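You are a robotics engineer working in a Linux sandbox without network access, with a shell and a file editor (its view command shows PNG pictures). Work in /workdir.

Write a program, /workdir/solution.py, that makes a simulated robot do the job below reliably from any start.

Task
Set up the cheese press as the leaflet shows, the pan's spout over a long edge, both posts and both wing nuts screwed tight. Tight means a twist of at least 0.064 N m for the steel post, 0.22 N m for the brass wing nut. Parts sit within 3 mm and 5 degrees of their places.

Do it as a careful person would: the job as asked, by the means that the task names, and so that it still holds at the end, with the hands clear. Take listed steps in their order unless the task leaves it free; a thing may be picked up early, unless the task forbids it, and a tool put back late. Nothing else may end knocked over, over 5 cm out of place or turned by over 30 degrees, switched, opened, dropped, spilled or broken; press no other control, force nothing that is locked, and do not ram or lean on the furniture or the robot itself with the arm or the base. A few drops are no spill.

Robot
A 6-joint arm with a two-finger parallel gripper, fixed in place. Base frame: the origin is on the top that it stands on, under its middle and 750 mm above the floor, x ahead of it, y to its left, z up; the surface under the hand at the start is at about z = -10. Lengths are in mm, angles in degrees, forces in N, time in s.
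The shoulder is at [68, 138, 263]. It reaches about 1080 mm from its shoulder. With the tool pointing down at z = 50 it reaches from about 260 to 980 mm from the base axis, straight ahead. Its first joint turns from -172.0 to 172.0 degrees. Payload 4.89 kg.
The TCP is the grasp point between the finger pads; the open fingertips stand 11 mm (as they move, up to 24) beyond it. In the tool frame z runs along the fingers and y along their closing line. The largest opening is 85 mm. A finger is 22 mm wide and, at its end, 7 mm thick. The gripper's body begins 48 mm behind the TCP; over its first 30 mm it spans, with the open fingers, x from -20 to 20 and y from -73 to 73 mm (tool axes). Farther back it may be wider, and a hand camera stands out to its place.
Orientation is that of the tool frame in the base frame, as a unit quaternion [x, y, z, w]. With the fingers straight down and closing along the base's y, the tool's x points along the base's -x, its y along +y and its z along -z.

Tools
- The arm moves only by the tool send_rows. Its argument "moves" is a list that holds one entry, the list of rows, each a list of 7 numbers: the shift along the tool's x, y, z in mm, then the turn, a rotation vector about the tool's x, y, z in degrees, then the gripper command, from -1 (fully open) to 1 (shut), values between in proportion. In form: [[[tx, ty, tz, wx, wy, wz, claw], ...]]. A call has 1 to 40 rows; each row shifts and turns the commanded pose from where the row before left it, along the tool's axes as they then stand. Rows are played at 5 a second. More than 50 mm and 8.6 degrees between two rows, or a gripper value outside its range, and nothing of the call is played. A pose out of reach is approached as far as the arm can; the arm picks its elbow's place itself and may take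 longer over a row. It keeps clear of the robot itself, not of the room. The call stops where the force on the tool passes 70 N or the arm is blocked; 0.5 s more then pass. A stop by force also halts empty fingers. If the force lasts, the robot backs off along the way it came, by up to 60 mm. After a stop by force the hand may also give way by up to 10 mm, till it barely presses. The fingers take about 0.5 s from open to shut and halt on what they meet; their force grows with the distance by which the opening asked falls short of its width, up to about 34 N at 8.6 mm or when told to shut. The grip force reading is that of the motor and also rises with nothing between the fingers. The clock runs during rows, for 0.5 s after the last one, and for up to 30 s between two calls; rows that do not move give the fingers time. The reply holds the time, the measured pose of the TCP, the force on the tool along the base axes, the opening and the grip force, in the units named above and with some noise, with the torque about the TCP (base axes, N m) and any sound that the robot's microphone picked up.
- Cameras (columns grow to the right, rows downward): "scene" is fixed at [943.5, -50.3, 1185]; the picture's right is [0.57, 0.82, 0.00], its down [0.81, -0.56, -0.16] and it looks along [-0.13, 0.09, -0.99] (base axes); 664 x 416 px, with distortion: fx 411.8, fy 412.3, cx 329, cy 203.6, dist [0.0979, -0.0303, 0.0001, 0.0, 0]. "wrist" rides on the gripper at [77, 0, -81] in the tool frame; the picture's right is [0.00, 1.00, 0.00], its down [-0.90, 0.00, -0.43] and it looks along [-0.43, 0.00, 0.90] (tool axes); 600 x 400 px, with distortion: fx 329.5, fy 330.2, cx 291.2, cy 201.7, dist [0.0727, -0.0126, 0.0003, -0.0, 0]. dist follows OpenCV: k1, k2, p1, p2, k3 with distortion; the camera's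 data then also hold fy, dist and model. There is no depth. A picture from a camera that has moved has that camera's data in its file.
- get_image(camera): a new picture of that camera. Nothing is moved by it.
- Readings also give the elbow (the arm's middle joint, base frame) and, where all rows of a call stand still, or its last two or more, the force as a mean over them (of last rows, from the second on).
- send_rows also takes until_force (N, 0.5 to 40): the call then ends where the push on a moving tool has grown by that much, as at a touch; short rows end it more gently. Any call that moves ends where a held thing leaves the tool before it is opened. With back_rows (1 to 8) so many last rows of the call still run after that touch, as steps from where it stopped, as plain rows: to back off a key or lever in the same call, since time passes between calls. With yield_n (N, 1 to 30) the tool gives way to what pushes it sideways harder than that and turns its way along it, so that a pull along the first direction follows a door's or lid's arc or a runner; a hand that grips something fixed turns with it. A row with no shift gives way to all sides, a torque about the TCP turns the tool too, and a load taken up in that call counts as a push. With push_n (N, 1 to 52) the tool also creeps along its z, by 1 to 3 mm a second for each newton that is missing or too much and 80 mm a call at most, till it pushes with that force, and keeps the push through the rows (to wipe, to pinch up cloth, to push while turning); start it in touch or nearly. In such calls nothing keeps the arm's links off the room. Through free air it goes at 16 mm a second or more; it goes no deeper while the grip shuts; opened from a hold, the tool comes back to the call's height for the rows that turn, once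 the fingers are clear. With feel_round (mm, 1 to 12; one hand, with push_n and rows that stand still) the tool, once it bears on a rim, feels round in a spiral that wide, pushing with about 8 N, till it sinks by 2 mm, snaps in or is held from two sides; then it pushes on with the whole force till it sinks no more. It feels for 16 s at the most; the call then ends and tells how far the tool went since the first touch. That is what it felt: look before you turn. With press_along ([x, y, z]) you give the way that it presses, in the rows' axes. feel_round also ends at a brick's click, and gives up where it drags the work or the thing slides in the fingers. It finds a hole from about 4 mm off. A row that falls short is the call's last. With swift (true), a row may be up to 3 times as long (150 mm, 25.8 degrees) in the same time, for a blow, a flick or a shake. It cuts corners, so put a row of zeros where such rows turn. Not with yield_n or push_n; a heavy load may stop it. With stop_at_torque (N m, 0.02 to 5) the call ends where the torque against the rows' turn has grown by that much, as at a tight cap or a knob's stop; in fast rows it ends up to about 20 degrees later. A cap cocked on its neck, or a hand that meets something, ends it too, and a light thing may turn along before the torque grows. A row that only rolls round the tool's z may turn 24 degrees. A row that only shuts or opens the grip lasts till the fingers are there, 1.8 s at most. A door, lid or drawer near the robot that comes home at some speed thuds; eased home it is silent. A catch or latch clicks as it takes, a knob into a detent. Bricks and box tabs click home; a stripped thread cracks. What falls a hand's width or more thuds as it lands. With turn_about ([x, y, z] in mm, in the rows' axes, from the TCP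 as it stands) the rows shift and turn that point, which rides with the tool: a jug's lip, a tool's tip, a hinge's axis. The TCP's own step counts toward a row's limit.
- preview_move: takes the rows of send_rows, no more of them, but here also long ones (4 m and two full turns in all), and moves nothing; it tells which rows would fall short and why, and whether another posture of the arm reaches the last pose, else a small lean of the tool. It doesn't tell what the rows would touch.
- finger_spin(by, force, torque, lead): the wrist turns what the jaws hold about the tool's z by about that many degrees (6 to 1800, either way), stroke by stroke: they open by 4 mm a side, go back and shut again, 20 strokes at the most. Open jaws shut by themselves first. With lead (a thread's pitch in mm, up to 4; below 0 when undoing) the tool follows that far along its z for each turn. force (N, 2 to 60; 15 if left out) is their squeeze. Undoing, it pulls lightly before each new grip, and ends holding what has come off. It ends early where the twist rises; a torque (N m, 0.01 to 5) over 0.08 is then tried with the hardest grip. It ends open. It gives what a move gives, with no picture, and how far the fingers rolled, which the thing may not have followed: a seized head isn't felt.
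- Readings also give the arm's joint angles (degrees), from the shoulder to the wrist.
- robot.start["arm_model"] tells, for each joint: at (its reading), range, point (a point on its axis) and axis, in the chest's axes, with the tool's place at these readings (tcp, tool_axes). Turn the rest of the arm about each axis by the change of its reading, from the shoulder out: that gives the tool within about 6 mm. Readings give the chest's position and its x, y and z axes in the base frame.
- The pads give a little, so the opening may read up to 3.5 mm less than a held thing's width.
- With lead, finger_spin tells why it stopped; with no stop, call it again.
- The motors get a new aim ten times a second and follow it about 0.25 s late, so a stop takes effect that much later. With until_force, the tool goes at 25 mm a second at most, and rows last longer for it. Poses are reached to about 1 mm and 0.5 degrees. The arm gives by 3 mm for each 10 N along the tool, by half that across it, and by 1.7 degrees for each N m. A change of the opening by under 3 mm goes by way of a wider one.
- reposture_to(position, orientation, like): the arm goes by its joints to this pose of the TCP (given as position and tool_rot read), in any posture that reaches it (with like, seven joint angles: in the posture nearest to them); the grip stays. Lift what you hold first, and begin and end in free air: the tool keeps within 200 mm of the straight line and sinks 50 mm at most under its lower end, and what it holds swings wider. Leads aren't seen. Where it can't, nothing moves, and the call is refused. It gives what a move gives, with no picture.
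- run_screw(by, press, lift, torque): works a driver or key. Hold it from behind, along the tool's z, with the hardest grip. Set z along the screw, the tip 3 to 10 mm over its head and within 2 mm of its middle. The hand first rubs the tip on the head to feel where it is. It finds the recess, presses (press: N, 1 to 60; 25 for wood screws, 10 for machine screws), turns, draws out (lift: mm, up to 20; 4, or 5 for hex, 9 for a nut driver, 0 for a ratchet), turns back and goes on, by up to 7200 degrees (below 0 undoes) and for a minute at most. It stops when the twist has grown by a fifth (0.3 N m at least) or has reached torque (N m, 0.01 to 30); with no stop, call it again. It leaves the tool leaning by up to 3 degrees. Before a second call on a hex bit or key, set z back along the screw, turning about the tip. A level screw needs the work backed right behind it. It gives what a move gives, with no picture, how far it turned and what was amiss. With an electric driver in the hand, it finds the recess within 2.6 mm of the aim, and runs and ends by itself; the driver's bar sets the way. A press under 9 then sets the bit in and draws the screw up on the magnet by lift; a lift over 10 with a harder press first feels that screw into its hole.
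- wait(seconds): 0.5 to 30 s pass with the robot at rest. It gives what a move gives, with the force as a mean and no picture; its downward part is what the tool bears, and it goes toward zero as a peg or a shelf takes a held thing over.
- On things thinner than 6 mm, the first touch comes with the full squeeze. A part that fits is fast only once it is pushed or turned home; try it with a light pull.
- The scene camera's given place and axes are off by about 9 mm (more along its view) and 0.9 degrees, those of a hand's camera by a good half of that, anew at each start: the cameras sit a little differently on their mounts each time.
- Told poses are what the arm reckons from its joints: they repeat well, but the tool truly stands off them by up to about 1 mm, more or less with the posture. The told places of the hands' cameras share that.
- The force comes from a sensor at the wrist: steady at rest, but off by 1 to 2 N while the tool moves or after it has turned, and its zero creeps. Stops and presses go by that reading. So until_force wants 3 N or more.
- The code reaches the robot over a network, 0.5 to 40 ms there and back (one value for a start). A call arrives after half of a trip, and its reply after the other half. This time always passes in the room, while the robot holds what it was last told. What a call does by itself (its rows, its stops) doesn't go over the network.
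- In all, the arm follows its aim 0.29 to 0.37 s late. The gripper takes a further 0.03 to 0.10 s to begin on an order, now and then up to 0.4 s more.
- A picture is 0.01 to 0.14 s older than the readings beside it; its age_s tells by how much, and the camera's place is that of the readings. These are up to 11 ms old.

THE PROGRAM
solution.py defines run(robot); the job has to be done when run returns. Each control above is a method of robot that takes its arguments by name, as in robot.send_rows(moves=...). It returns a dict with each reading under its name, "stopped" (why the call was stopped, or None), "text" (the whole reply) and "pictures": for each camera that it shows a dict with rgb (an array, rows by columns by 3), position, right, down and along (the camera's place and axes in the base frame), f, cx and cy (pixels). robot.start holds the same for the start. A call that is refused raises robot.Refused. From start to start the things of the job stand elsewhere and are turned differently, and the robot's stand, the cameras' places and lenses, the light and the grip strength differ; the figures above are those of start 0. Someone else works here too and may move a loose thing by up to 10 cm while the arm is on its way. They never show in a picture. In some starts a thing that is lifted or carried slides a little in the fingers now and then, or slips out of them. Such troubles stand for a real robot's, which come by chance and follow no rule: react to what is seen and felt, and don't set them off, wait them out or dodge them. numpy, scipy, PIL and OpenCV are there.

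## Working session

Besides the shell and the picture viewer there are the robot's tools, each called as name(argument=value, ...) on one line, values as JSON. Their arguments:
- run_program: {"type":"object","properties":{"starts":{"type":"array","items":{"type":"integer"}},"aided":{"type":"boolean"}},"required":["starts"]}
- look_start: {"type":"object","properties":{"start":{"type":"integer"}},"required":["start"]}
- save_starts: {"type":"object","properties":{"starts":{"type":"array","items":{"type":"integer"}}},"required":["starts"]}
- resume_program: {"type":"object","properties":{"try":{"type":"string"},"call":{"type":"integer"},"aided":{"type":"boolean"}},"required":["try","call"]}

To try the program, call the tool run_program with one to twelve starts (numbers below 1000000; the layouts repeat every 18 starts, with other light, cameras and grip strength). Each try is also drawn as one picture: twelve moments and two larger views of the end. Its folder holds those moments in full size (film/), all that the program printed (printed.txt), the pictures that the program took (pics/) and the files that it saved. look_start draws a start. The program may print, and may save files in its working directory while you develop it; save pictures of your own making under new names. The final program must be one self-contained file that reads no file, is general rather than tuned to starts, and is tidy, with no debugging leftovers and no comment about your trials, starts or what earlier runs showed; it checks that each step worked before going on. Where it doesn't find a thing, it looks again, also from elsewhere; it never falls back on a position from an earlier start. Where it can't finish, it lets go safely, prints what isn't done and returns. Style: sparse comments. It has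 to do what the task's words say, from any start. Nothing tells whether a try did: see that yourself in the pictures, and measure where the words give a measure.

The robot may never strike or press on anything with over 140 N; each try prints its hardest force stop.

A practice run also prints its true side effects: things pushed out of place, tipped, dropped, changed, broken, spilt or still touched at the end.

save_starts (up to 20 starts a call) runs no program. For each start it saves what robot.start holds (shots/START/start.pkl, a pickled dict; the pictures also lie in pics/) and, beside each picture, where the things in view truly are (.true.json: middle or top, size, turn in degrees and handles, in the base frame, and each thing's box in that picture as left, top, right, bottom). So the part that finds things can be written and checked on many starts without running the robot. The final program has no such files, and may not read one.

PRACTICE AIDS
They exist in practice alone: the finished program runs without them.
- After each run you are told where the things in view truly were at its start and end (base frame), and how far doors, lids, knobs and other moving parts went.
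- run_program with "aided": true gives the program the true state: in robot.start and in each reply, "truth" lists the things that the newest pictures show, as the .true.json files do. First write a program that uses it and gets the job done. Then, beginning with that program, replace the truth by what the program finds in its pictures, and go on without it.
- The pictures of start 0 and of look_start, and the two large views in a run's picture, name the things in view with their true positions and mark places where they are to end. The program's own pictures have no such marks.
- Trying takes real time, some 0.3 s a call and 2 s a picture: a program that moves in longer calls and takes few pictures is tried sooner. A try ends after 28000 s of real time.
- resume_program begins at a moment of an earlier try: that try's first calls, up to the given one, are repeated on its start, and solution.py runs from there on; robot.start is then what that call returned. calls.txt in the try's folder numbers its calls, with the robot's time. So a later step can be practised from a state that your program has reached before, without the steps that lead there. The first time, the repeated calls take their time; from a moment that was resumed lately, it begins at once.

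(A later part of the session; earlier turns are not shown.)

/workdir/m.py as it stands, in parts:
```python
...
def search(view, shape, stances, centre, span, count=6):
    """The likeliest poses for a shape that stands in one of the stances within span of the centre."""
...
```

```bash
cd /workdir; cat src/e_bench.py
```

```text
# ---------------------------------------------------------------- where things are

# In the leaflet's order. period: of its looks about z; rests: heights over the table at which it may
# stand; clear: the least score of a sighting; seat, mouth: its underside over the bed when in place
# and where it can first catch; grip: the spot between the pads; low: the fingers' lowest point.
Part = namedtuple('Part', 'sides period rests clear seat mouth grip low width gape')
PARTS = {
    'post': Part((-1, 1), 0, (8, 0), 0.42, 5, 13, (0, 0, 168), 151, 9.5, 30),
    'pan': Part((0,), 360, (8, 0), 0.40, 0, 8, (0, 63.2, 14), 6.5, 4.5, 20),
    'mold': Part((0,), 0, (8, 0), 0.48, 4, 10, (0, 48.5, 63), 52, 4.2, 20),
    'follower': Part((0,), 0, (8, 0), 0.48, 46, 74, (0, 0, 25), 13, 25.8, 44),
    'pusher': Part((0,), 0, (8, 0), 0.50, 56, 80, (0, 0, 35), 22, 47.6, 66),
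    'bar': Part((0,), 180, (16, 8, 0), 0.62, 101, 185, (-18, 0, 9), 1.5, 36, 50),
    'spring': Part((-1, 1), 0, (8, 0), 0.44, 117, 185, (0, 0, 19), 7, 20.2, 36),
    'yoke': Part((0,), 180, (16, 8, 0), 0.52, 149, 185, (-18, 0, 6), -4, 30, 46),
    'washer': Part((-1, 1), 0, (15, 8, 0), 0.56, 161, 185, (0, 0, 2.5), -4.5, 25.8, 42),
    'nut': Part((-1, 1), 180, (8, 0), 0.48, 174.5, 185, (0, 0, 7), 1.5, 18.7, 36),
}
SEARCH_ORDER = 'pan', 'mold', 'follower', 'pusher', 'bar', 'yoke', 'washer', 'nut', 'post', 'spring'
BARS = 'bar', 'yoke'
# The tilts at which a part that has fallen may come to rest, other than upright.
FALLEN = {'post': (94,), 'pan': (25,), 'mold': (14,), 'follower': (20,), 'pusher': (20, 90), 'spring': (90,),
          'washer': (25,), 'nut': (30, 60, 90, 130)}
# Other grips, for a part that has fallen: the spot, the width and, unless it is round there, the closing line.
FLANKS = {'post': [((0, 0, 62), 9.5, None), ((0, 0, 82), 9.5, None)],
          'pusher': [((0, 0, 30), 47.6, None)],
          'spring': [((0, 0, 17), 20.2, None)],
          'nut': [((0, 0, 7), 18.7, Y), ((0, 0, 17.5), 45, X), ((17, 0, 15), 4, Y), ((-17, 0, 15), 4, Y)]}
GAZE = unit(np.array([0, -0.1, 1]))


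class Thing:
    def __init__(self, kind, pose, astray=False):
        self.kind, self.pose, self.shape, self.part = kind, pose, SHAPES[kind], PARTS.get(kind)
        self.fitted, self.astray, self.lying = False, astray, tilt(pose) > 50

    @property
    def bottom(self):
        return apply(self.pose, self.shape.skin)[:, 2].min()

    @property
    def middle(self):
        return apply(self.pose, self.shape.middle)

    def overlaps(self, other):
        def inside(a, b):
            local = apply(inverse(b.pose), a.middle)
            if b.part and not b.part.period:
                return norm(local[:2]) < b.shape.bounds.high[0] + 6 and -6 < local[2] < b.shape.height + 6
            return b.shape.bounds.distance(local) < 7
        return inside(self, other) or inside(other, self)


class Bench:
    """Keeps track of the things on the table and moves the hand among them."""

    def __init__(self, robot):
        self.arm = Arm(robot)
        self.kinematics = self.arm.kinematics
        self.things, self.bed, self.leaflet = [], None, None
        self.table, self.hints = 0.0, []
        self.load, self.held = None, None

    @property
    def ceiling(self):
        """How high things may stand that have not been found."""
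        tallest = max((SHAPES[kind].height for kind in self.missing()), default=0) if self.bed in self.things else 240
        return self.table + 30 + tallest

    def loose(self, kind):
        return [thing for thing in self.things if thing.kind == kind and not thing.fitted]

    def missing(self):
        return [kind for kind in SEARCH_ORDER if sum(t.kind == kind for t in self.things) < len(PARTS[kind].sides)]

    def cloud(self, *left_out):
        skins = [apply(t.pose, t.shape.skin) for t in self.things if t is not self.load and t not in left_out]
        return np.vstack([np.zeros((0, 3))] + skins)

    def neighbours(self, thing):
        return [(t.shape, t.pose) for t in self.things
                if t is not thing and t.part and norm(t.middle - thing.middle) < t.shape.radius + thing.shape.radius + 40]

    def go(self, goal, needed=True, ways=()):
        boxes = PALM + finger_boxes(self.arm.opening)
        if self.load:
            bounds = self.load.shape.bounds
            boxes = boxes + [Box(*zip(bounds.low - [3, 3, 14], bounds.high + 3), self.held)]
        for margin, step in [(14, 26 if self.load else 42), (7, 10)][:1 + needed]:
            way = self.arm.route(goal, boxes, self.cloud(), self.table + BOARD, margin, ways)
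            if way:
                self.arm.follow(way, step, hold=1)
                return True
        if needed:
            raise Trouble('there is no free way for the arm')
        return False

    def look(self, target, distance, yaws=None, pitch=15, bother=lambda eyes: 0):
        """A picture of the target from the free pose that comes nearest to what is asked."""
        now, ceiling, tools, costs = self.kinematics.unwound(self.arm.tool)[5], self.ceiling, [], []
        for yaw, tip, scale in product(range(0, 360, 15), range(-35, 46, 10), (1, 1.2, 1.5, 0.85)):
            tool = downward(yaw, tip)
            tool = nudged(tool, target - apply(tool @ MOUNT, GAZE * distance * scale))
            posture = self.kinematics.posture(tool)
            if posture and posture.bend > 22 and tool[2, 3] > ceiling + 30:
                askew = min(abs(wrap(yaw - wanted)) for wanted in yaws) if yaws else 0
                winding = abs(posture.azimuth - posture.roll - now)
                tools.append(tool)
                costs.append(askew / 2 + abs(tip - pitch) + winding / 15 + 70 * abs(scale - 1))
        costs = np.add(costs, bother((np.reshape(tools, (-1, 4, 4)) @ MOUNT)[:, :3, 3]))
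        cloud, boxes = self.cloud(), PALM + finger_boxes(self.arm.opening)
        free = (tools[i] for i in np.argsort(costs) if self.kinematics.clearance(tools[i], boxes, cloud, self.table) > 22)
        for tool in islice(free, 8):
            if self.go(tool, needed=False):
                return self.arm.wrist_view()
        raise Trouble('there is no place to look from')

    def views_of(self, targets, distance):
        for target in targets:
            with suppress(Trouble):
                yield self.look(target, distance), target

    def views_around(self, target, distance, count):
        """Pictures from different sides, with as little as may be in the way."""
        def bother(eyes):
            hidden = [sum(t.shape.hides(t.pose, eyes, target + 12 * way) for t in self.things) > 0 for way in (X, -X, Y, -Y)]
            return 90 * np.mean(hidden, 0) + sum(200 * (1 - 2 * norm(unit(eyes - target) - unit(view.eye - target))).clip(0)
                                                 for view in views)
        views = []
        with suppress(Trouble):
            while len(views) < count:
                views.append(self.look(target, distance, pitch=-5, bother=bother))
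        return views

    def candidates(self, view, kind, centre, span, levels, yaws=None):
        shape, period = SHAPES[kind], PARTS[kind].period
        if yaws is None or not period:
            yaws = np.arange(0, period or 1, np.clip(400 / shape.radius, 3, 15))
        stances = [[shift(z=level) @ turn(Z * yaw) for yaw in yaws] for level in levels]
        return [pose for same in stances for pose in search(view, shape, same, centre, span, 3 if span < 50 else 16)]

    def scan(self, view, centre, span, thorough=False):
        """Adds the missing parts that the picture shows."""
        for kind in self.missing():
            part, shape = PARTS[kind], SHAPES[kind]
            levels = [self.table + rest for rest in (part.rests if thorough else part.rests[:1])]
            sightings = [fit([view], shape, pose, spread=(5, 5, 0, 0, 0, 5 * bool(part.period)))
                         for pose in self.candidates(view, kind, centre, span, levels)]
            for sighting in sorted(sightings, key=lambda s: -s.score):
                thing = Thing(kind, sighting.pose)
                if (sighting.score > part.clear + 0.04 and sighting.seen > (0.55 if kind == 'pan' else 0.75) and kind in self.missing()
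                        and not any(thing.overlaps(other) for other in self.things)
                        and (kind != 'pan' or self.aim_spout(thing, [view]))):
                    self.things.append(thing)

    def aim_spout(self, pan, views):
        bearing = spout_bearing(views, pan.pose)
        if bearing is not None and abs(bearing) > 10:
            best = best_of(fit(views, pan.shape, pan.pose @ turn(Z * (bearing + extra)), spread=(2, 2, 0, 0, 0, 3))
                           for extra in (-6, -3, 0, 3, 6))
            if not pan.astray or best.score > judge(views, pan.shape, pan.pose).score - 0.03:
                pan.pose = best.pose
        return bearing is not None

    def leads(self, kind, view, centre, span):
        """Poses, at any height and tilt, in which the picture may show the part."""
        shape, part = SHAPES[kind], PARTS[kind]
        step = 90 if kind == 'pan' else np.clip(270 / shape.radius, 2.5, 15)
        count = 4 if span < 100 else 24 if len(part.sides) > 1 else 6
        for tip in (0, *FALLEN.get(kind, ())):
            yaws = np.arange(0, 360, step if tip > 45 else 30) if tip else np.arange(0, part.period or 1, step)
            tipped = turn(X * tip) @ shift(*-shape.middle)
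            rise = self.table - apply(tipped, shape.skin)[:, 2].min()
            highest = 40 if tip > 45 or kind == 'post' else 100 if tip else max(100, part.seat + 50)
            for level in rise + np.arange(BOARD, highest, np.clip(1300 / shape.radius, 18, 50)):
                if abs(level - centre[2]) < span + 5:
                    stances = [shift(z=level) @ turn(Z * yaw) @ tipped for yaw in yaws]
                    yield from search(view, shape, stances, centre, span, count)

    def weigh(self, kind, pose, views):
        """Judges a pose by the part's edges and, where these say too little, by its surface."""
        seen = judge(views, SHAPES[kind], pose, self.neighbours(Thing(kind, pose)))
        cue = np.mean([CUES[kind](view, pose) for view in views]) if kind in CUES else 0
        return seen._replace(score=seen.score * (seen.seen if kind == 'post' else 1) + 0.3 * cue)

    def resolve(self, kind, pose, views):
        """The fit with all six degrees free."""
        shape, spread = SHAPES[kind], (3, 3, 3, 4, 4, 4 * bool(PARTS[kind].period))
        others, frame = self.neighbours(Thing(kind, pose)), pose @ shift(*shape.middle)
        return self.weigh(kind, fit(views, shape, pose, others, spread, (6, 5, 4, 3, 3, 2, 2), frame).pose, views)

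    def polish(self, kind, best, views):
        """Jolts a sighting out of fits that are only nearly right."""
        middle = shift(*SHAPES[kind].middle)
        jolts = [shift(*axis * way) for axis in (X, Y, Z) for way in (-7, 7)]
        jolts += [turn(axis * angle) for axis in (X, Y) for angle in (-12, -5, 5, 12)]
        jolts += [turn(X * 180)] * int(tilt(best.pose) > 70)
        jolts += [turn(Z * yaw) @ turn(X * 90) for yaw in range(0, 180, 20) if kind == 'spring']
        for _ in range(4):
            starts = [best.pose @ middle @ jolt @ inverse(middle) for jolt in jolts]
            if kind == 'pan':
                starts.append(best_of(judge(views, SPOUT, best.pose @ turn(Z * spin)) for spin in range(360)).pose)
            better = self.ranked(kind, [self.resolve(kind, start, views) for start in starts if tilt(start) < 150], 0)
            if not better or better[0].score < best.score + 0.01:
                break
            best = better[0]
        return best

    def has_room(self, thing):
        """Whether the part could be there: over the table and not inside something known."""
        skin = apply(thing.pose, thing.shape.skin)
        core = skin + unit(thing.middle - skin) * 1.5
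        sunk = sum(other.shape.holds(other.pose, core) for other in self.things
                   if norm(other.middle - thing.middle) < other.shape.radius + thing.shape.radius)
        return thing.bottom > self.table - 4 and np.mean(sunk > 0) < 0.2

    def ranked(self, kind, sightings, gap):
        """The sightings that can be true, best first, without those within the gap of a better one."""
        ends, kept = np.outer((0, 2), SHAPES[kind].middle), []
        for s in sorted(sightings, key=lambda s: -s.score):
            if (len(kept) < 20 and s.seen > 0.4 and self.has_room(Thing(kind, s.pose))
                    and all(norm(apply(s.pose, ends) - apply(k.pose, ends)).max() >= gap for k in kept)):
                kept.append(s)
        return kept

    def locate(self, kind, views, centre, span):
        """Sightings of a part that may lie anyhow, best first."""
        shape, found = SHAPES[kind], []
        for view, other in permutations(views[:2], 2):
            for pose in self.leads(kind, view, centre, span):
                ray = view.eye - apply(pose, shape.middle)
                pose = best_of(judge([other], shape, nudged(pose, ray * up / ray[2])) for up in range(-24, 29, 4)).pose
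                found.append(self.weigh(kind, pose, views))
        return self.ranked(kind, [self.resolve(kind, s.pose, views) for s in self.ranked(kind, found, 0)], span / 9)

    def examine(self, kind, spot):
        """Adds the part if close pictures from several sides show it near the spot."""
        shape = SHAPES[kind]
        views = self.views_around(spot, 170 + 1.3 * shape.radius, 3)
        found = [self.polish(kind, s, views) for s in self.locate(kind, views, spot, 30 + 0.4 * shape.radius)[:3]]
        for pose, score, _ in self.ranked(kind, found, 0)[:1]:
            if score > 0.42:
                self.things.append(Thing(kind, upright(pose) if tilt(pose) * shape.radius < 110 else pose, astray=True))

    def seek(self, targets):
        """Looks for missing parts that may lie anyhow: from afar for leads, then at each lead from close by."""
        examined = {kind: [] for kind in PARTS}
        for target in targets:
            views = self.views_around(target, 380, 2) if self.missing() else []
            for kind in self.missing():
                spots = [apply(s.pose, SHAPES[kind].middle) for s in self.locate(kind, views, target, 200) if s.score > 0.24]
                for spot in [spot for spot in spots if all(norm(spot - old) > 15 for old in examined[kind])][:3]:
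                    if kind in self.missing():
                        examined[kind].append(spot)
                        self.examine(kind, spot)

    def pinpoint(self, thing, views):
        """Sharpens a loose part's pose from close pictures; forgets the part if they don't show it."""
        part, others, level = thing.part, self.neighbours(thing), thing.pose[2, 3]
        starts = [thing.pose]
        if not thing.astray:
            yaws = heading(thing.pose) + np.array([-1, 0, 1]) * 400 / thing.shape.radius
            levels = self.table + np.array(part.rests) if views[1:] else [level]
            starts += self.candidates(views[-1], thing.kind, thing.middle, 16, levels, yaws)
        turns, reaches = bool(part.period or thing.lying), (3, 3, 2, 2) if thing.astray else (7, 5, 4, 3, 3, 2, 2)
        found = [fit(views, thing.shape, pose, others, (5, 5, 0, 0, 0, 5 * turns), reaches) for pose in starts]
        best = max(found, key=lambda s: s.score + 0.03 * np.isclose(s.pose[2, 3], level))
        alone = [fit([view], thing.shape, best.pose, others, (2, 2, 1, 0, 0, 0), (7, 5, 4, 3, 2, 2)) for view in views]
        score = max(best.score, min((s.score for s in alone if s.seen > 0.4), default=0))
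        if score < (0.27 if thing.astray else part.clear - 0.1):
            self.forget(thing)
            raise Trouble('it is not where it was')
        thing.pose = best.pose
        if thing.kind == 'pan' and self.aim_spout(thing, views) and not np.allclose(thing.pose, best.pose):
            raise Trouble('its spout points another way')

    def forget(self, thing):
        self.things.remove(thing)
        below = np.array([*thing.middle[:2], self.table + 25])
        self.hints = [below, thing.middle + 30 * X] + [below + 130 * way for way in (X, -X, Y, -Y)]

    def slabs(self, view, kind, yaws, centre, span):
        """Sightings of the bed or the leaflet, best first."""
        shape = SHAPES[kind]
        poses = search(view, shape, [shift(z=self.table) @ turn(Z * yaw) for yaw in yaws], centre, span, 12)
        found = [fit([view], shape, pose, (), (15, 15, 12, 0, 0, 5), (8, 6, 5, 4, 3, 2, 2)) for pose in poses]
        found = [s._replace(score=s.score * (1 + paleness(view, shape, s.pose)) / 2) for s in found if s.seen > 0.55]
        return sorted(found, key=lambda s: -s.score)

    def find_bed(self):
        def guesses():
            for _ in range(2):
                for sighting in self.slabs(self.arm.scene_view(), 'bed', range(0, 180, 3), 600 * X, 560)[:2]:
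                    yield sighting.pose[:3, 3]
            for reach, angle in product((700, 450), (0, 30, -30, 60, -60)):
                yield reach * np.array([cos(angle), sin(angle), 0])
        for view, target in self.views_of(guesses(), 450):
            for sighting in self.slabs(view, 'bed', range(0, 180, 3), target, 220)[:1]:
                if sighting.score > 0.5:
                    facing = sighting.pose[:3, 1] @ sighting.pose[:3, 3] > 0
                    return sighting.pose @ turn(Z * 180 * facing), view
        raise Trouble('the bed was not found')

    def find_leaflet(self):
        """Looks for the leaflet's stand on the robot's side of the bed, where the arm could meet it."""
        yaws = heading(self.bed.pose) + np.arange(-75, 76, 3)
        for along in (0, 220, -220):
            with suppress(Trouble):
                target = apply(self.bed.pose, [along, 320, 130])
                views = [self.look(target, 520, [heading(self.bed.pose) + 90], 10)]
                for sighting in self.slabs(views[0], 'leaflet', yaws, target, 300)[:1]:
                    if sighting.score > 0.42:
                        ray = apply(sighting.pose, SHAPES['leaflet'].middle) - views[0].eye
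                        pose = nudged(sighting.pose, ray * (self.table - sighting.pose[2, 3]) / ray[2])
                        self.leaflet = Thing('leaflet', pose)
                        self.things.append(self.leaflet)
                        return

    def measure_bed(self):
        """Finds the bed and, from pictures of it, the table's height and the hand camera's mount."""
        for _ in range(3):
            pose, view = self.find_bed()
            self.bed, self.table = Thing('bed', pose), pose[2, 3]
            if not self.leaflet:
                self.find_leaflet()
            across = heading(pose) - 90
            views = [view] + [self.look(self.bed.middle, 400, [across + yaw]) for yaw in (110, 0, -110)]
            calibrate_roughly(views)
            pose = calibrate(views, fit(views, self.bed.shape, pose, spread=(9, 9, 9, 0, 0, 3)).pose)
            if judge(views, self.bed.shape, pose).score > 0.45:
                self.bed.pose, self.table = pose, pose[2, 3]
                self.things.append(self.bed)
                return
        raise Trouble('the bed could not be measured')

    def spots(self):
        around = [(320, -30), (-330, -30), (400, 40), (-430, -30), (250, 80), (-250, 80), (0, 130), (0, -150),
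                  (600, 0), (-650, 0), (400, 280), (-400, 280)]
        return [apply(self.bed.pose, [x, y, 30]) for x, y in around]

    def survey(self, thorough=False):
        for view, target in self.views_of((spot for spot in self.spots() if self.missing()), 420):
            self.scan(view, target, 250, thorough)

    def find_missing(self):
        if self.missing():
            self.arm.grip(85)
        self.seek(self.hints)
        self.survey()
        self.survey(thorough=True)
        self.seek(self.spots())
        if self.missing():
            raise Lost('not found: ' + ', '.join(self.missing()))

    def track_bed(self, views):
        """Follows the bed, and all that is on it, if it has been moved; tells whether it has."""
        bed, others = self.bed, self.neighbours(self.bed)
        best = fit(views, bed.shape, bed.pose, others, (1, 1, 0, 0, 0, 0.5))
        if best.seen < 0.12:
            found = [fit(views, t.shape, t.pose, self.neighbours(t), [1] * 6) for t in self.things if t.fitted]
            if max((s.score for s in found if s.seen > 0.1), default=1) > 0.33:
                return False
            raise Trouble('the press is not where it was')
        if best.score < 0.45:
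            stances = [shift(z=self.table) @ turn(Z * (heading(bed.pose) + yaw)) for yaw in range(-45, 46, 3)]
            found = [fit(views, bed.shape, pose, others, (5, 5, 0, 0, 0, 3))
                     for pose in search(views[-1], bed.shape, stances, bed.middle, 130, 8)]
            best = best_of([best] + [s for s in found if s.score > best.score + 0.15 and s.seen > 0.2])
        if best.score < 0.25:
            raise Trouble('the bed is not where it was')
        corners = bed.shape.bounds.corners
        if norm(apply(best.pose, corners) - apply(bed.pose, corners)).max() < 1.3:
            return False
        self.move_press(best.pose)
        return True

    def move_press(self, pose):
        change = pose @ inverse(self.bed.pose)
        for thing in self.things:
            if thing.fitted or thing is self.bed:
                thing.pose = change @ thing.pose

    def track_load(self, view, trust):
        """Measures how the held part sits between the fingers, where it can slide and tip."""
        kind, shape, tool = self.load.kind, self.load.shape, view.carrier
        pivot = tool @ shift(*apply(self.held, self.load.part.grip))
        local = inverse(pivot) @ tool @ self.held

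        def tried(slide, tip, spread, reaches):
            pose = fit([view], shape, nudged(pivot, -Z * slide) @ turn(Y * tip) @ local, (), spread, reaches, pivot).pose
            seen = judge([view], shape, pose, (), 0.2 if kind == 'post' else 1)
            return seen._replace(score=seen.score - min(0.1, 0.015 * norm(rotation_between(tool @ self.held, pose))))
        best = tried(0, 0, (0.2, 0.3, 0.2, 0.3, 0.1, 0.2), (4, 3, 2, 2))
        tips = range(-24, 25, 4) if kind in BARS else (0, -2, 2, -5, 5) if kind == 'post' else (0, -7, 7, -14, 14)
        slid = best_of(tried(slide, tip, (0.3, 0.3, 1, 0.3, 0.6 if tip else 0.1, 0.2), (8, 6, 4, 3, 2, 2))
                       for slide, tip in product(np.arange(-3, min(shape.height, 36), 2.5), tips))
        if slid.score > best.score + trust:
            best = slid
        self.load.pose, self.held = best.pose, inverse(tool) @ best.pose
```

```bash
cd /workdir; cat src/c_arm.py src/d_hand.py; cat dev/log.py dev/full.py
```

```text
# ---------------------------------------------------------------- reach and clearance

Posture = namedtuple('Posture', 'azimuth bend roll links')
ROLL_RANGE = 170.0


class Kinematics:
    """The arm in its elbow-up posture, with its links as capsules."""

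    def __init__(self, start):
        model = start['arm_model']
        points = np.array(model['point']) + start['chest position']
        side = np.array(model['axis'][1])
        flat = points - np.outer(points @ side, side)
        self.origin = points[0]
        self.offsets = (points[[1, 4, 5]] - points[0]) @ side
        self.upper, self.fore = norm(flat[3] - flat[1]), norm(flat[4] - flat[3])
        self.wrist = abs((points[6] - points[5]) @ model['axis'][5])
        self.hand = (np.add(model['tcp'], start['chest position']) - points[5]) @ model['axis'][6]

    def shoulder(self, azimuth):
        return self.origin, self.origin + (self.offsets[0] + 20) * np.array([-sin(azimuth), cos(azimuth), 0]), 60

    def posture(self, tool):
        knuckle = tool[:3, 3] - self.hand * tool[:3, 2] - self.origin
        radial = knuckle[:2] @ knuckle[:2] - self.offsets[2] ** 2
        if radial < 200 ** 2:
            return None
        azimuth = atan(knuckle[1], knuckle[0]) - atan(self.offsets[2], np.sqrt(radial))
        out, side = np.array([[cos(azimuth), sin(azimuth), 0], [-sin(azimuth), cos(azimuth), 0]])
        if abs(side @ tool[:3, 2]) > sin(65):
            return None
        wrist = knuckle - self.offsets[2] * side - self.wrist * unit(Z * (out @ tool[:3, 2]) - out * tool[2, 2])
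        fold = (wrist @ wrist - self.upper ** 2 - self.fore ** 2) / (2 * self.upper * self.fore)
        if not cos(160) < fold < cos(12):
            return None
        bend = np.degrees(np.arccos(fold))
        rise = atan(wrist[2], wrist @ out) + atan(self.fore * sin(bend), self.upper + self.fore * cos(bend))
        elbow = self.upper * (out * cos(rise) + Z * sin(rise))
        a, b, c = np.outer(self.offsets, side)
        links = [(a, elbow + a, 50), (elbow + 25 * side, elbow + a + 10 * side, 55),
                 (elbow + b, wrist + b, 41), (wrist, wrist + 2 * b, 61), (wrist - 15 * side, wrist + c, 40),
                 (wrist + c, knuckle, 42), (knuckle - 20 * tool[:3, 2], knuckle + 90 * tool[:3, 2], 40)]
        roll = atan(side @ tool[:3, 0], side @ tool[:3, 1])
        links = [(p + self.origin, q + self.origin, r) for p, q, r in links]
        return Posture(azimuth, bend, roll, [(*self.shoulder(azimuth)[:2], 55)] + links)

    def clearance(self, tool, boxes, cloud, floor):
        """The least gap that arm and hand leave to the cloud; far below zero if out of reach."""
        posture = self.posture(tool)
        if posture is None or abs(posture.roll) > ROLL_RANGE:
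            return -999.0
        gap = lowest(tool, PALM) - floor
        if not len(cloud):
            return gap
        top = cloud[:, 2].max()
        for p, q, radius in posture.links:
            low = min(p[2], q[2]) - radius
            gap = min(gap, low - floor)
            if low - 40 < top:
                near = cloud[cloud[:, 2] > low - 40] - p
                along = (near @ (q - p) / ((q - p) @ (q - p))).clip(0, 1)
                gap = min(gap, norm(near - along[:, None] * (q - p)).min() - radius)
        local = (cloud - tool[:3, 3]) @ tool[:3, :3]
        corners = np.vstack([box.corners for box in boxes])
        local = local[((local > corners.min(0) - 30) & (local < corners.max(0) + 30)).all(1)]
        return min([gap, 30.0] + [box.distance(local).min() for box in boxes if len(local)])

    def unwound(self, tool):
        """The tool's lean as a rotation vector, and its yaw as the last joint has to wind it."""
        bow = swing(-Z, tool[:3, 2])
        yaw = heading(turn(-bow) @ tool) + 180
        posture = self.posture(tool)
        about = posture.azimuth - posture.roll if posture else 0.0
        return np.array([*tool[:3, 3], *bow[:2], about + wrap(yaw - about)])

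    def between(self, start, end, step, angle, ease=False):
        a, b = self.unwound(start), self.unwound(end)
        count = int(np.ceil(max(norm(b[:3] - a[:3]) / step, (norm(b[3:5] - a[3:5]) + abs(b[5] - a[5])) / angle, 0.1)))
        pace = np.ones(count)
        if ease and count > 1:
            pace = np.array([0.3, 0.7, *pace[2:], 0.7, 0.3])
        states = a + np.cumsum(pace)[:, None] / pace.sum() * (b - a)
        return [shift(*s[:3]) @ turn([s[3], s[4], 0]) @ downward(s[5]) for s in states]


# ---------------------------------------------------------------- motion

class Arm:
    def __init__(self, robot):
        self.robot, self.reply = robot, robot.start
        self.kinematics = Kinematics(robot.start)
        self.camera = Camera(MOUNT)
        self.width = 85.0
        self.held_width = None

    @property
    def tool(self):
        pose = shift(*self.reply['position'])
        pose[:3, :3] = Rotation.from_quat(self.reply['tool_rot']).as_matrix()
        return pose

    @property
    def opening(self):
        return self.reply['opening']

    def call(self, control, **arguments):
        self.reply = getattr(self.robot, control)(**arguments)
        return self.reply

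    def play(self, poses, hold=0, **options):
        """Runs through the poses; tells whether the run was cut short."""
        claw = float(np.clip(1 - 2 * self.width / 85, -1, 1))
        rows = [[*map(float, (inverse(a) @ b)[:3, 3]), *map(float, rotation_between(a, b)), claw]
                for a, b in zip([self.tool, *poses], poses)] + [[0.0] * 6 + [claw]] * hold
        for first in range(0, len(rows), 40):
            self.call('send_rows', moves=[rows[first:first + 40]], **options)
            cut = bool(self.reply['stopped']) or 'out of reach' in self.reply['text']
            if self.held_width and self.opening < 0.4 * self.held_width:
                self.held_width = None
                raise Trouble('it left the fingers')
            if cut:
                return True
        return False

    def follow(self, waypoints, step=40.0, angle=8.0, hold=0):
        poses = []
        for a, b in zip([self.tool, *waypoints], waypoints):
            poses += self.kinematics.between(a, b, step, angle, ease=True)
        if self.play(poses, hold):
            raise Trouble(f"the arm was held up: {self.reply['stopped'] or 'out of reach'}")

    def settle(self, goal):
        for _ in range(2):
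            if apart(self.tool, goal, 2) > 0.35 or apart(self.tool, goal) > 1 or norm(rotation_between(self.tool, goal)) > 0.5:
                self.probe(goal, 8, 4)

    def probe(self, goal, force, step=1.0):
        """Moves toward the goal until the tool meets something; tells whether it did."""
        return self.play(self.kinematics.between(self.tool, goal, step, 3), until_force=force)

    def grip(self, width):
        self.held_width = None
        if width != self.width or abs(self.opening - width) > 3:
            self.width = width
            self.play([], 1)

    def take(self, width):
        """Shuts the fingers; tells whether they hold something of about that width."""
        self.grip(0)
        if abs(self.opening - width) < min(3, 0.6 * width):
            self.held_width = width
        return bool(self.held_width)

    def twist(self, axis=None):
        """The torque that resists a clockwise turn about an upright axis, by default that through the TCP.

        The sensor reads true only after a short guarded move.
        """
        replies = [self.call('wait', seconds=0.5) for _ in range(2)]
        lever = np.zeros(3) if axis is None else (self.tool[:3, 3] - axis) / 1000
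        return np.mean([reply['torque'][2] + np.cross(lever, reply['contact_force'])[2] for reply in replies])

    def idle_twist(self, axis=None):
        self.roll(0.5, 1, stop_at_torque=1)
        return self.twist(axis)

    def roll(self, angle, step, lead=0.0, **options):
        """Turns about the tool's axis, within the last joint's range; tells how far."""
        before = self.reply['joint angles'][-1]
        angle = np.clip(before + angle, 2 - ROLL_RANGE, ROLL_RANGE - 2) - before
        parts = np.linspace(0, angle, int(abs(angle) / step) + 2)[1:]
        self.play([self.tool @ shift(z=lead * part / 360) @ turn(Z * part) for part in parts], **options)
        return self.reply['joint angles'][-1] - before

    def turn_until(self, torque, idle, limit, lead):
        """Screws what is held until it resists with the torque; tells how far it turned and whether it does."""
        turned, twist = 0.0, 0.0
        for count in range(25):
            if twist >= torque or turned > limit - 3 or self.reply['joint angles'][-1] > ROLL_RANGE - 5:
                break
            if count % 6 == 0 and twist < 0.7 * torque:
                turned += self.roll(limit - turned, 3, lead, stop_at_torque=float(min(0.7 * torque, 1.15 * torque - twist)))
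                twist = self.twist() - idle
            turned += self.roll(0.2 + 2.5 * max(torque - twist, 0), 3, lead, stop_at_torque=1)
            twist = self.twist() - idle
        return turned, twist >= torque

    def holds_twist(self, torque, axis):
        """Grips the upright rod between the fingers and tells whether it withstands the torque."""
        gape, idle, twist = self.width, self.idle_twist(axis), 0.0
        self.grip(0)
        start = self.tool
        for angle in np.cumsum(np.linspace(0.8, 3, 16)):
            pushed = self.probe(shift(*axis) @ turn(Z * -angle) @ shift(*-axis) @ start, 10, 4)
            twist = self.twist(axis) - idle
            if twist >= torque or pushed:
                break
        self.grip(gape)
        return twist >= torque

    def wrist_view(self):
        picture = self.robot.get_image(camera='wrist')['pictures']['wrist']
        tool = told_pose(picture) @ inverse(MOUNT)
        tool[:3, 3] = self.reply['position']
        return View(picture, tool, self.camera, finger_boxes(self.opening))

    def scene_view(self):
        picture = self.robot.get_image(camera='scene')['pictures']['scene']
        return View(picture, told_pose(picture), Camera(np.eye(4)))

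    def raised(self, pose, z, pull):
        """The pose at another height, drawn in toward the base by pull or as far as reach needs."""
        inward = unit((self.kinematics.origin - pose[:3, 3]) * [1, 1, 0])
        for extra in range(0, 300, 10):
            out = nudged(pose, inward * (pull + extra) + Z * (z - pose[2, 3]))
            posture = self.kinematics.posture(out)
            if posture and posture.bend > 18:
                return out
        return nudged(pose, Z * (z - pose[2, 3]))

    def route(self, goal, boxes, cloud, floor, margin, ways):
        """The first of the ways that leaves the margin, or else the lowest one up, across and down; None if none does."""
        start = self.tool

        def gap(pose):
            return self.kinematics.clearance(pose, boxes, cloud, floor)

        ends = [(end, np.clip(gap(end), least, margin) - 1) for end, least in ((start, -7), (goal, 0.5))]

        def clear(a, b):
            poses = self.kinematics.between(a, b, 14, 7)
            return all(gap(pose) >= min(margin, *(least + 0.05 * apart(pose, end, 2) for end, least in ends))
                       for pose in poses[::4] + poses[2::4] + poses[1::2])

        for way in ways:
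            if all(clear(a, b) for a, b in zip([start, *way], way)):
                return way
        level = max(start[2, 3], goal[2, 3])
        if apart(start, goal, 2) > 90:
            level = max(level, *(floor + 85 + end[2, 3] - lowest(end, boxes) for end in (start, goal)))
        elif clear(start, goal):
            return [goal]
        for rise, pull in sorted(product((0, 25, 50, 80, 120, 170, 230), (0, 70, 150)), key=sum):
            a, b = (self.raised(end, level + rise, pull * (norm(end[:2, 3]) > 600)) for end in (start, goal))
            if clear(a, b) and clear(start, a) and clear(b, goal):
                return [p for p, end in ((a, start), (b, goal)) if apart(p, end) > 2] + [goal]
        return None


import pickle, time, os, json
np.set_printoptions(precision=1, suppress=True, linewidth=200)
NAMES = {'marble press bed': 'bed', 'drip pan': 'pan', 'cheese mold': 'mold', 'follower disc': 'follower', 'pusher block': 'pusher',
         'maple press bar': 'bar', 'coil spring': 'spring', 'walnut yoke': 'yoke', 'brass washer': 'washer', 'steel post': 'post',
         'brass wing nut': 'nut', 'cheese press leaflet': 'leaflet'}
STD = {'text', 'truth', 'pictures', 'position', 'tool_rot', 'contact_force', 'torque', 'opening', 'finger_force', 'joint angles', 'elbow',
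       'chest position', 'chest axes', 'time_s', "joints allow a turn about the tool's z of", 'mean force'}


class Logged:
    def __init__(self, robot):
        self.r, self.start, self.Refused, self.last = robot, robot.start, robot.Refused, robot.start
        self.n = 0
        self.f = open('log.txt', 'w')
        self.truth = robot.start.get('truth', [])
        self.job = None
        pickle.dump(robot.start, open('start.pkl', 'wb'))

    def say(self, *a):
        print(*a, file=self.f, flush=True)

    def __getattr__(self, name):
        def call(**kw):
            import sys
            out = getattr(self.r, name)(**kw)
            self.n += 1
            fr, st = sys._getframe(1), []
            while fr and fr.f_code.co_name != 'run':
                st.append(fr.f_code.co_name); fr = fr.f_back
            st = [s for s in st if s not in ('call', 'play', 'wrist_view', 'wrapped')][:3]
            if name == 'get_image':
                self.truth = out.get('truth', [])
                o = dict(out, last={k: v for k, v in self.last.items() if k not in ('pictures', 'truth')}, stack=st)
                j = self.job
                if j:
                    o['state'] = j.dev_state()
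                o['pictures'] = {c: dict(p, rgb=cv2.imencode('.png', p['rgb'])[1]) for c, p in out['pictures'].items()}
                pickle.dump(o, open(f'p{self.n:04d}.pkl', 'wb'))
                self.say(self.n, 'PIC', kw['camera'], '<'.join(st))
            else:
                self.last = out
                ex = ' '.join(f'{k[:40]}={str(v)[:70]}' for k, v in out.items() if k not in STD and v is not None and not k.startswith('stopped in'))
                self.say(self.n, out.get('time_s'), '<'.join(st), *[f'{k}={v}' for k, v in kw.items() if k != 'moves'],
                         str([out.get('position'), 'F', out.get('mean force', out.get('contact_force')), 'tz', out['torque'][2], 'o', out['opening'], 'j6', out['joint angles'][6]]).replace(', ', ' ').replace("'", '')[1:-1], ex)
            return out
        return call


def run(robot):
    import traceback
    robot = Logged(robot)
    job = Job(robot)
    robot.job = job
    job.dev_state = lambda: dict(things=[(t.kind, t.pose.copy(), t.fitted) for t in job.things], mount=job.arm.camera.mount.copy(), table=job.table,
                                 held=job.held, load=job.load.kind if job.load else None)
    g = globals()
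    t0 = time.process_time()

    def true_of(kind, pose):
        c = []
        for t in robot.truth:
            if NAMES.get(t['name']) == kind:
                P = shift(*t['centre'][:2], t['foot_top_z'][0]) @ turn(Z * t['yaw'])
                c.append((P @ shift(0, 11.5 * (kind == 'pan')), t['tilt']))
        if not c:
            return ''
        P, tl = min(c, key=lambda a: apart(a[0], pose))
        return f'ERR {pose[:3, 3] - P[:3, 3]} yaw {wrap(heading(pose) - heading(P), 180):.1f} tilt {tl}'

    last = {}

    def spy(name):
        f = g[name]
        def wrapped(*a, **k):
            r = f(*a, **k)
            last.setdefault(name, []).append(r)
            return r
        g[name] = wrapped
    spy('fit'); spy('judge'); spy('best_of')

    def hook(name, after):
        f = getattr(job, name)
        def wrapped(*a, **k):
            last.clear()
            before = dict(held=job.held, bed=job.bed.pose if job.bed else None, things=list(job.things))
            r = None
            try:
                r = f(*a, **k)
                return r
            finally:
                try:
                    robot.say('  ##', name, after(r, before, *a), f'cpu {time.process_time() - t0:.0f}')
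                except Exception as e:
                    robot.say('  ##', name, 'hook failed', repr(e))
        setattr(job, name, wrapped)
    sc = lambda s: f'{s.score:.2f}/{s.seen:.2f}'
    hook('pinpoint', lambda r, b, t, v: f"{t.kind} {sc(max(last['fit'], key=lambda s: s.score))} {t.pose[:3, 3]} {true_of(t.kind, t.pose)}")
    hook('lower', lambda r, b, seat, h, *a: f"{r} to {h} {(job.arm.tool @ job.held - seat)[:3, 3]} tilt {tilt(job.arm.tool @ job.held):.1f}")
    hook('scan', lambda r, b, *a: [f'{t.kind} {t.pose[:3, 3]} {true_of(t.kind, t.pose)[:24]}' for t in job.things if t not in b['things']])
    hook('slabs', lambda r, b, v, k, *a: f"{k} {[sc(s) for s in r[:3]]} {r[0].pose[:3, 3]} {heading(r[0].pose):.1f} {true_of(k, r[0].pose)}")
    hook('measure_bed', lambda r, b: f"{job.bed.pose[:3, 3]} {true_of('bed', job.bed.pose)} mount {(inverse(MOUNT) @ job.arm.camera.mount)[:3, 3]}")
    hook('track_bed', lambda r, b, v: f"{r} {sc(last['fit'][0])} d {(last['fit'][0].pose - b['bed'])[:2, 3]} {heading(last['fit'][0].pose) - heading(b['bed']):.2f} {true_of('bed', job.bed.pose)}")
    hook('track_load', lambda r, b, v, tr: f"{job.load.kind} {sc(last['judge'][1])} slid {sc(last['best_of'][-1])} d {(job.held - b['held'])[:3, 3]} {rotation_between(inverse(job.held), inverse(b['held']))} {true_of(job.load.kind, job.load.pose)}")
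    spy('spout_bearing')
    hook('inspect', lambda r, b, t, s, *a: f"{t.kind} {sc(last['fit'][-1])} off {(last['fit'][-1].pose - job.bed.pose @ shift(s * 95, 0, 25 + t.part.seat))[:3, 3]} {true_of(t.kind, t.pose)} {r} {last.get('spout_bearing', '')}")
    hook('choose', lambda r, b, k, s: f"{k} {s} at {r[0].pose[:3, 3]} lean {lean(r[0].pose @ r[1].hold):.0f} {np.array(job.kinematics.posture(r[0].pose @ r[1].hold)[:3])} in {lean(r[1].hold):.0f} w {r[1].part.width} c {r[1].cost:.0f}")
    hook('enter', lambda r, b, seat: f"{r} {(job.arm.tool @ job.held - seat)[:3, 3]}")
    hook('free_place_for_leaflet', lambda r, b: f"{(r - job.leaflet.pose)[:2, 3]} {heading(r) - heading(job.leaflet.pose):.0f}")
    def near(kind, pose):
        c = [(norm(apply(pose, SHAPES[kind].middle) - t['centre']), t['tilt']) for t in robot.truth if NAMES.get(t['name']) == kind]
        return 'e%.0f T%d' % min(c) if c else '-'
    hook('locate', lambda r, b, k, v, *a: f"{k} views {len(v)} " + '; '.join(f'{sc(s)} t{tilt(s.pose):.0f} {near(k, s.pose)}' for s in r[:4]))
    hook('polish', lambda r, b, k, *a: f"{k} {sc(r)} t{tilt(r.pose):.0f} {near(k, r.pose)}")
    hook('aim_wings', lambda r, b, n, v: f"{sc(last['best_of'][-1])} was {sc(last['fit'][9])} d {wrap(heading(last['fit'][9].pose) - heading(n.pose), 180):.0f} {true_of('nut', n.pose)}")
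    hook('wrench_foot', lambda r, b, p: f"{r}")
    import builtins
    g['print'] = lambda *a, **k: builtins.print(*a, **k) if 'file' in k else (builtins.print(f'[{robot.n}]', *a), robot.say('  !!', *a))
    try:
        job.assemble()
    except (Trouble, Lost, robot.Refused) as trouble:
        print(f'Stopped: {trouble}')
    except Exception:
        print(traceback.format_exc()[-900:])
    print('Not done: ' + ', '.join(job.undone()) if job.undone() else 'done', f'cpu {time.process_time() - t0:.0f}')
```

```bash
cd /workdir; cat > tl.py <<'E'
import glob,re,collections,sys
d=collections.defaultdict(list)
for f in sorted(glob.glob('runs/0*/log.txt')):
    r=int(f.split('/')[1][:3])
    if r<int(sys.argv[1]): continue
    for l in open(f):
        m=re.search(r'## track_load (\w+) ([-\d.]+)/([\d.]+) slid ([-\d.]+)/([\d.]+)',l)
        if m: d[m[1]].append((max(float(m[2]),float(m[4])),float(m[3]),f.split('/')[1]))
for k,v in d.items():
    v.sort()
    print(k,len(v),'med',v[len(v)//2][:2],[ (a,b,c.replace('_start','_')) for a,b,c in v[:9]])
E
python3 tl.py 16; cat > pk.py <<'E'
import glob,re,collections,sys
d=collections.defaultdict(list)
for f in sorted(glob.glob('runs/0*/log.txt')):
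    r=int(f.split('/')[1][:3])
    if r<int(sys.argv[1]): continue
    k=None;n=0
    for l in open(f):
        m=re.search(r'## choose (\w+)',l)
        if m: k=m[1];n=0
        if '## enter' in l:
            n+=1
            if 'enter True' in l: d[k].append((n,f.split('/')[1].replace('_start','_')))
for k,v in d.items():
    print(k,len(v),[a for a in sorted(v) if a[0]>1])
E
python3 pk.py 14
```

```text
post 111 med (0.53, 0.82) [(0.13, 0.48, '019_41'), (0.13, 0.54, '019_41'), (0.14, 0.46, '019_41'), (0.14, 0.65, '019_41'), (0.15, 0.64, '019_41'), (0.32, 0.78, '017_41'), (0.43, 0.76, '017_7'), (0.44, 0.78, '020_115'), (0.46, 0.33, '018_41')]
pan 30 med (0.4, 0.39) [(0.31, 0.37, '019_6'), (0.34, 0.39, '017_12'), (0.34, 0.39, '017_12'), (0.37, 0.41, '017_7'), (0.37, 0.41, '017_7'), (0.37, 0.41, '020_116'), (0.37, 0.42, '020_119'), (0.38, 0.41, '017_27'), (0.38, 0.42, '019_7')]
mold 27 med (0.74, 0.52) [(0.6, 0.52, '020_113'), (0.6, 0.58, '020_119'), (0.65, 0.56, '017_27'), (0.69, 0.44, '018_12'), (0.69, 0.44, '019_12'), (0.69, 0.48, '018_2'), (0.69, 0.52, '018_6'), (0.7, 0.49, '019_2'), (0.7, 0.57, '020_112')]
follower 27 med (0.61, 0.7) [(0.55, 0.67, '020_118'), (0.55, 0.69, '020_110'), (0.57, 0.69, '020_113'), (0.57, 0.7, '017_41'), (0.58, 0.69, '018_2'), (0.58, 0.69, '019_2'), (0.59, 0.7, '020_111'), (0.59, 0.7, '020_112'), (0.6, 0.7, '017_1')]
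pusher 104 med (0.74, 0.63) [(0.56, 0.64, '019_6'), (0.59, 0.67, '019_2'), (0.6, 0.67, '020_119'), (0.61, 0.63, '019_6'), (0.62, 0.68, '019_12'), (0.62, 0.68, '020_116'), (0.63, 0.69, '020_108'), (0.64, 0.64, '019_6'), (0.64, 0.66, '017_41')]
bar 24 med (0.67, 0.29) [(0.58, 0.29, '018_6'), (0.6, 0.25, '019_2'), (0.6, 0.33, '017_1'), (0.61, 0.33, '019_1'), (0.62, 0.3, '018_12'), (0.62, 0.33, '017_7'), (0.63, 0.31, '018_1'), (0.64, 0.33, '020_110'), (0.66, 0.29, '020_116')]
spring 53 med (0.48, 0.58) [(0.27, 0.83, '019_12'), (0.39, 0.58, '019_12'), (0.4, 0.55, '017_7'), (0.4, 0.59, '019_12'), (0.42, 0.55, '020_116'), (0.43, 0.53, '020_119'), (0.43, 0.56, '020_111'), (0.43, 0.57, '019_12'), (0.44, 0.53, '020_111')]
yoke 22 med (0.72, 0.31) [(0.64, 0.33, '017_27'), (0.66, 0.27, '020_119'), (0.66, 0.33, '020_110'), (0.67, 0.31, '020_117'), (0.67, 0.33, '017_41'), (0.68, 0.3, '019_12'), (0.68, 0.33, '019_7'), (0.69, 0.33, '017_1'), (0.69, 0.33, '020_112')]
washer 54 med (0.8, 0.72) [(0.58, 0.7, '017_1'), (0.62, 0.67, '017_1'), (0.7, 0.71, '020_119'), (0.71, 0.66, '019_7'), (0.72, 0.66, '019_7'), (0.72, 0.69, '020_119'), (0.72, 0.71, '017_7'), (0.73, 0.7, '018_6'), (0.73, 0.75, '018_12')]
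nut 49 med (0.59, 0.79) [(0.27, 0.79, '020_118'), (0.31, 0.74, '017_27'), (0.46, 0.78, '020_119'), (0.5, 0.79, '017_12'), (0.51, 0.8, '020_115'), (0.52, 0.79, '020_119'), (0.52, 0.79, '020_119'), (0.53, 0.8, '018_1'), (0.54, 0.79, '018_12')]
post 88 [(2, '014_12'), (2, '015_12'), (2, '015_29'), (2, '017_12'), (2, '017_7'), (2, '018_2'), (2, '019_12'), (3, '015_26'), (6, '014_7'), (6, '019_2'), (7, '015_31'), (7, '017_41'), (7, '017_41'), (8, '019_7'), (9, '017_7'), (25, '019_6'), (38, '018_1'), (44, '018_6'), (51, '019_1')]
pan 38 []
mold 38 []
follower 38 []
pusher 35 []
bar 35 [(2, '020_116')]
spring 69 [(2, '019_12'), (7, '020_116')]
yoke 34 []
washer 63 [(2, '017_27'), (2, '017_7'), (2, '018_1'), (2, '019_7'), (2, '020_116'), (3, '015_2'), (3, '015_7'), (3, '018_6'), (7, '015_29'), (7, '017_1'), (7, '017_1'), (7, '017_12'), (7, '018_12'), (7, '018_6'), (7, '020_116'), (8, '015_26')]
nut 57 [(2, '015_2'), (2, '018_12'), (2, '020_115'), (3, '015_26'), (6, '015_12'), (6, '019_12'), (7, '015_29'), (7, '017_12'), (7, '018_12'), (7, '020_108'), (7, '020_116'), (7, '020_116'), (8, '018_6'), (8, '020_119'), (14, '017_27')]
```

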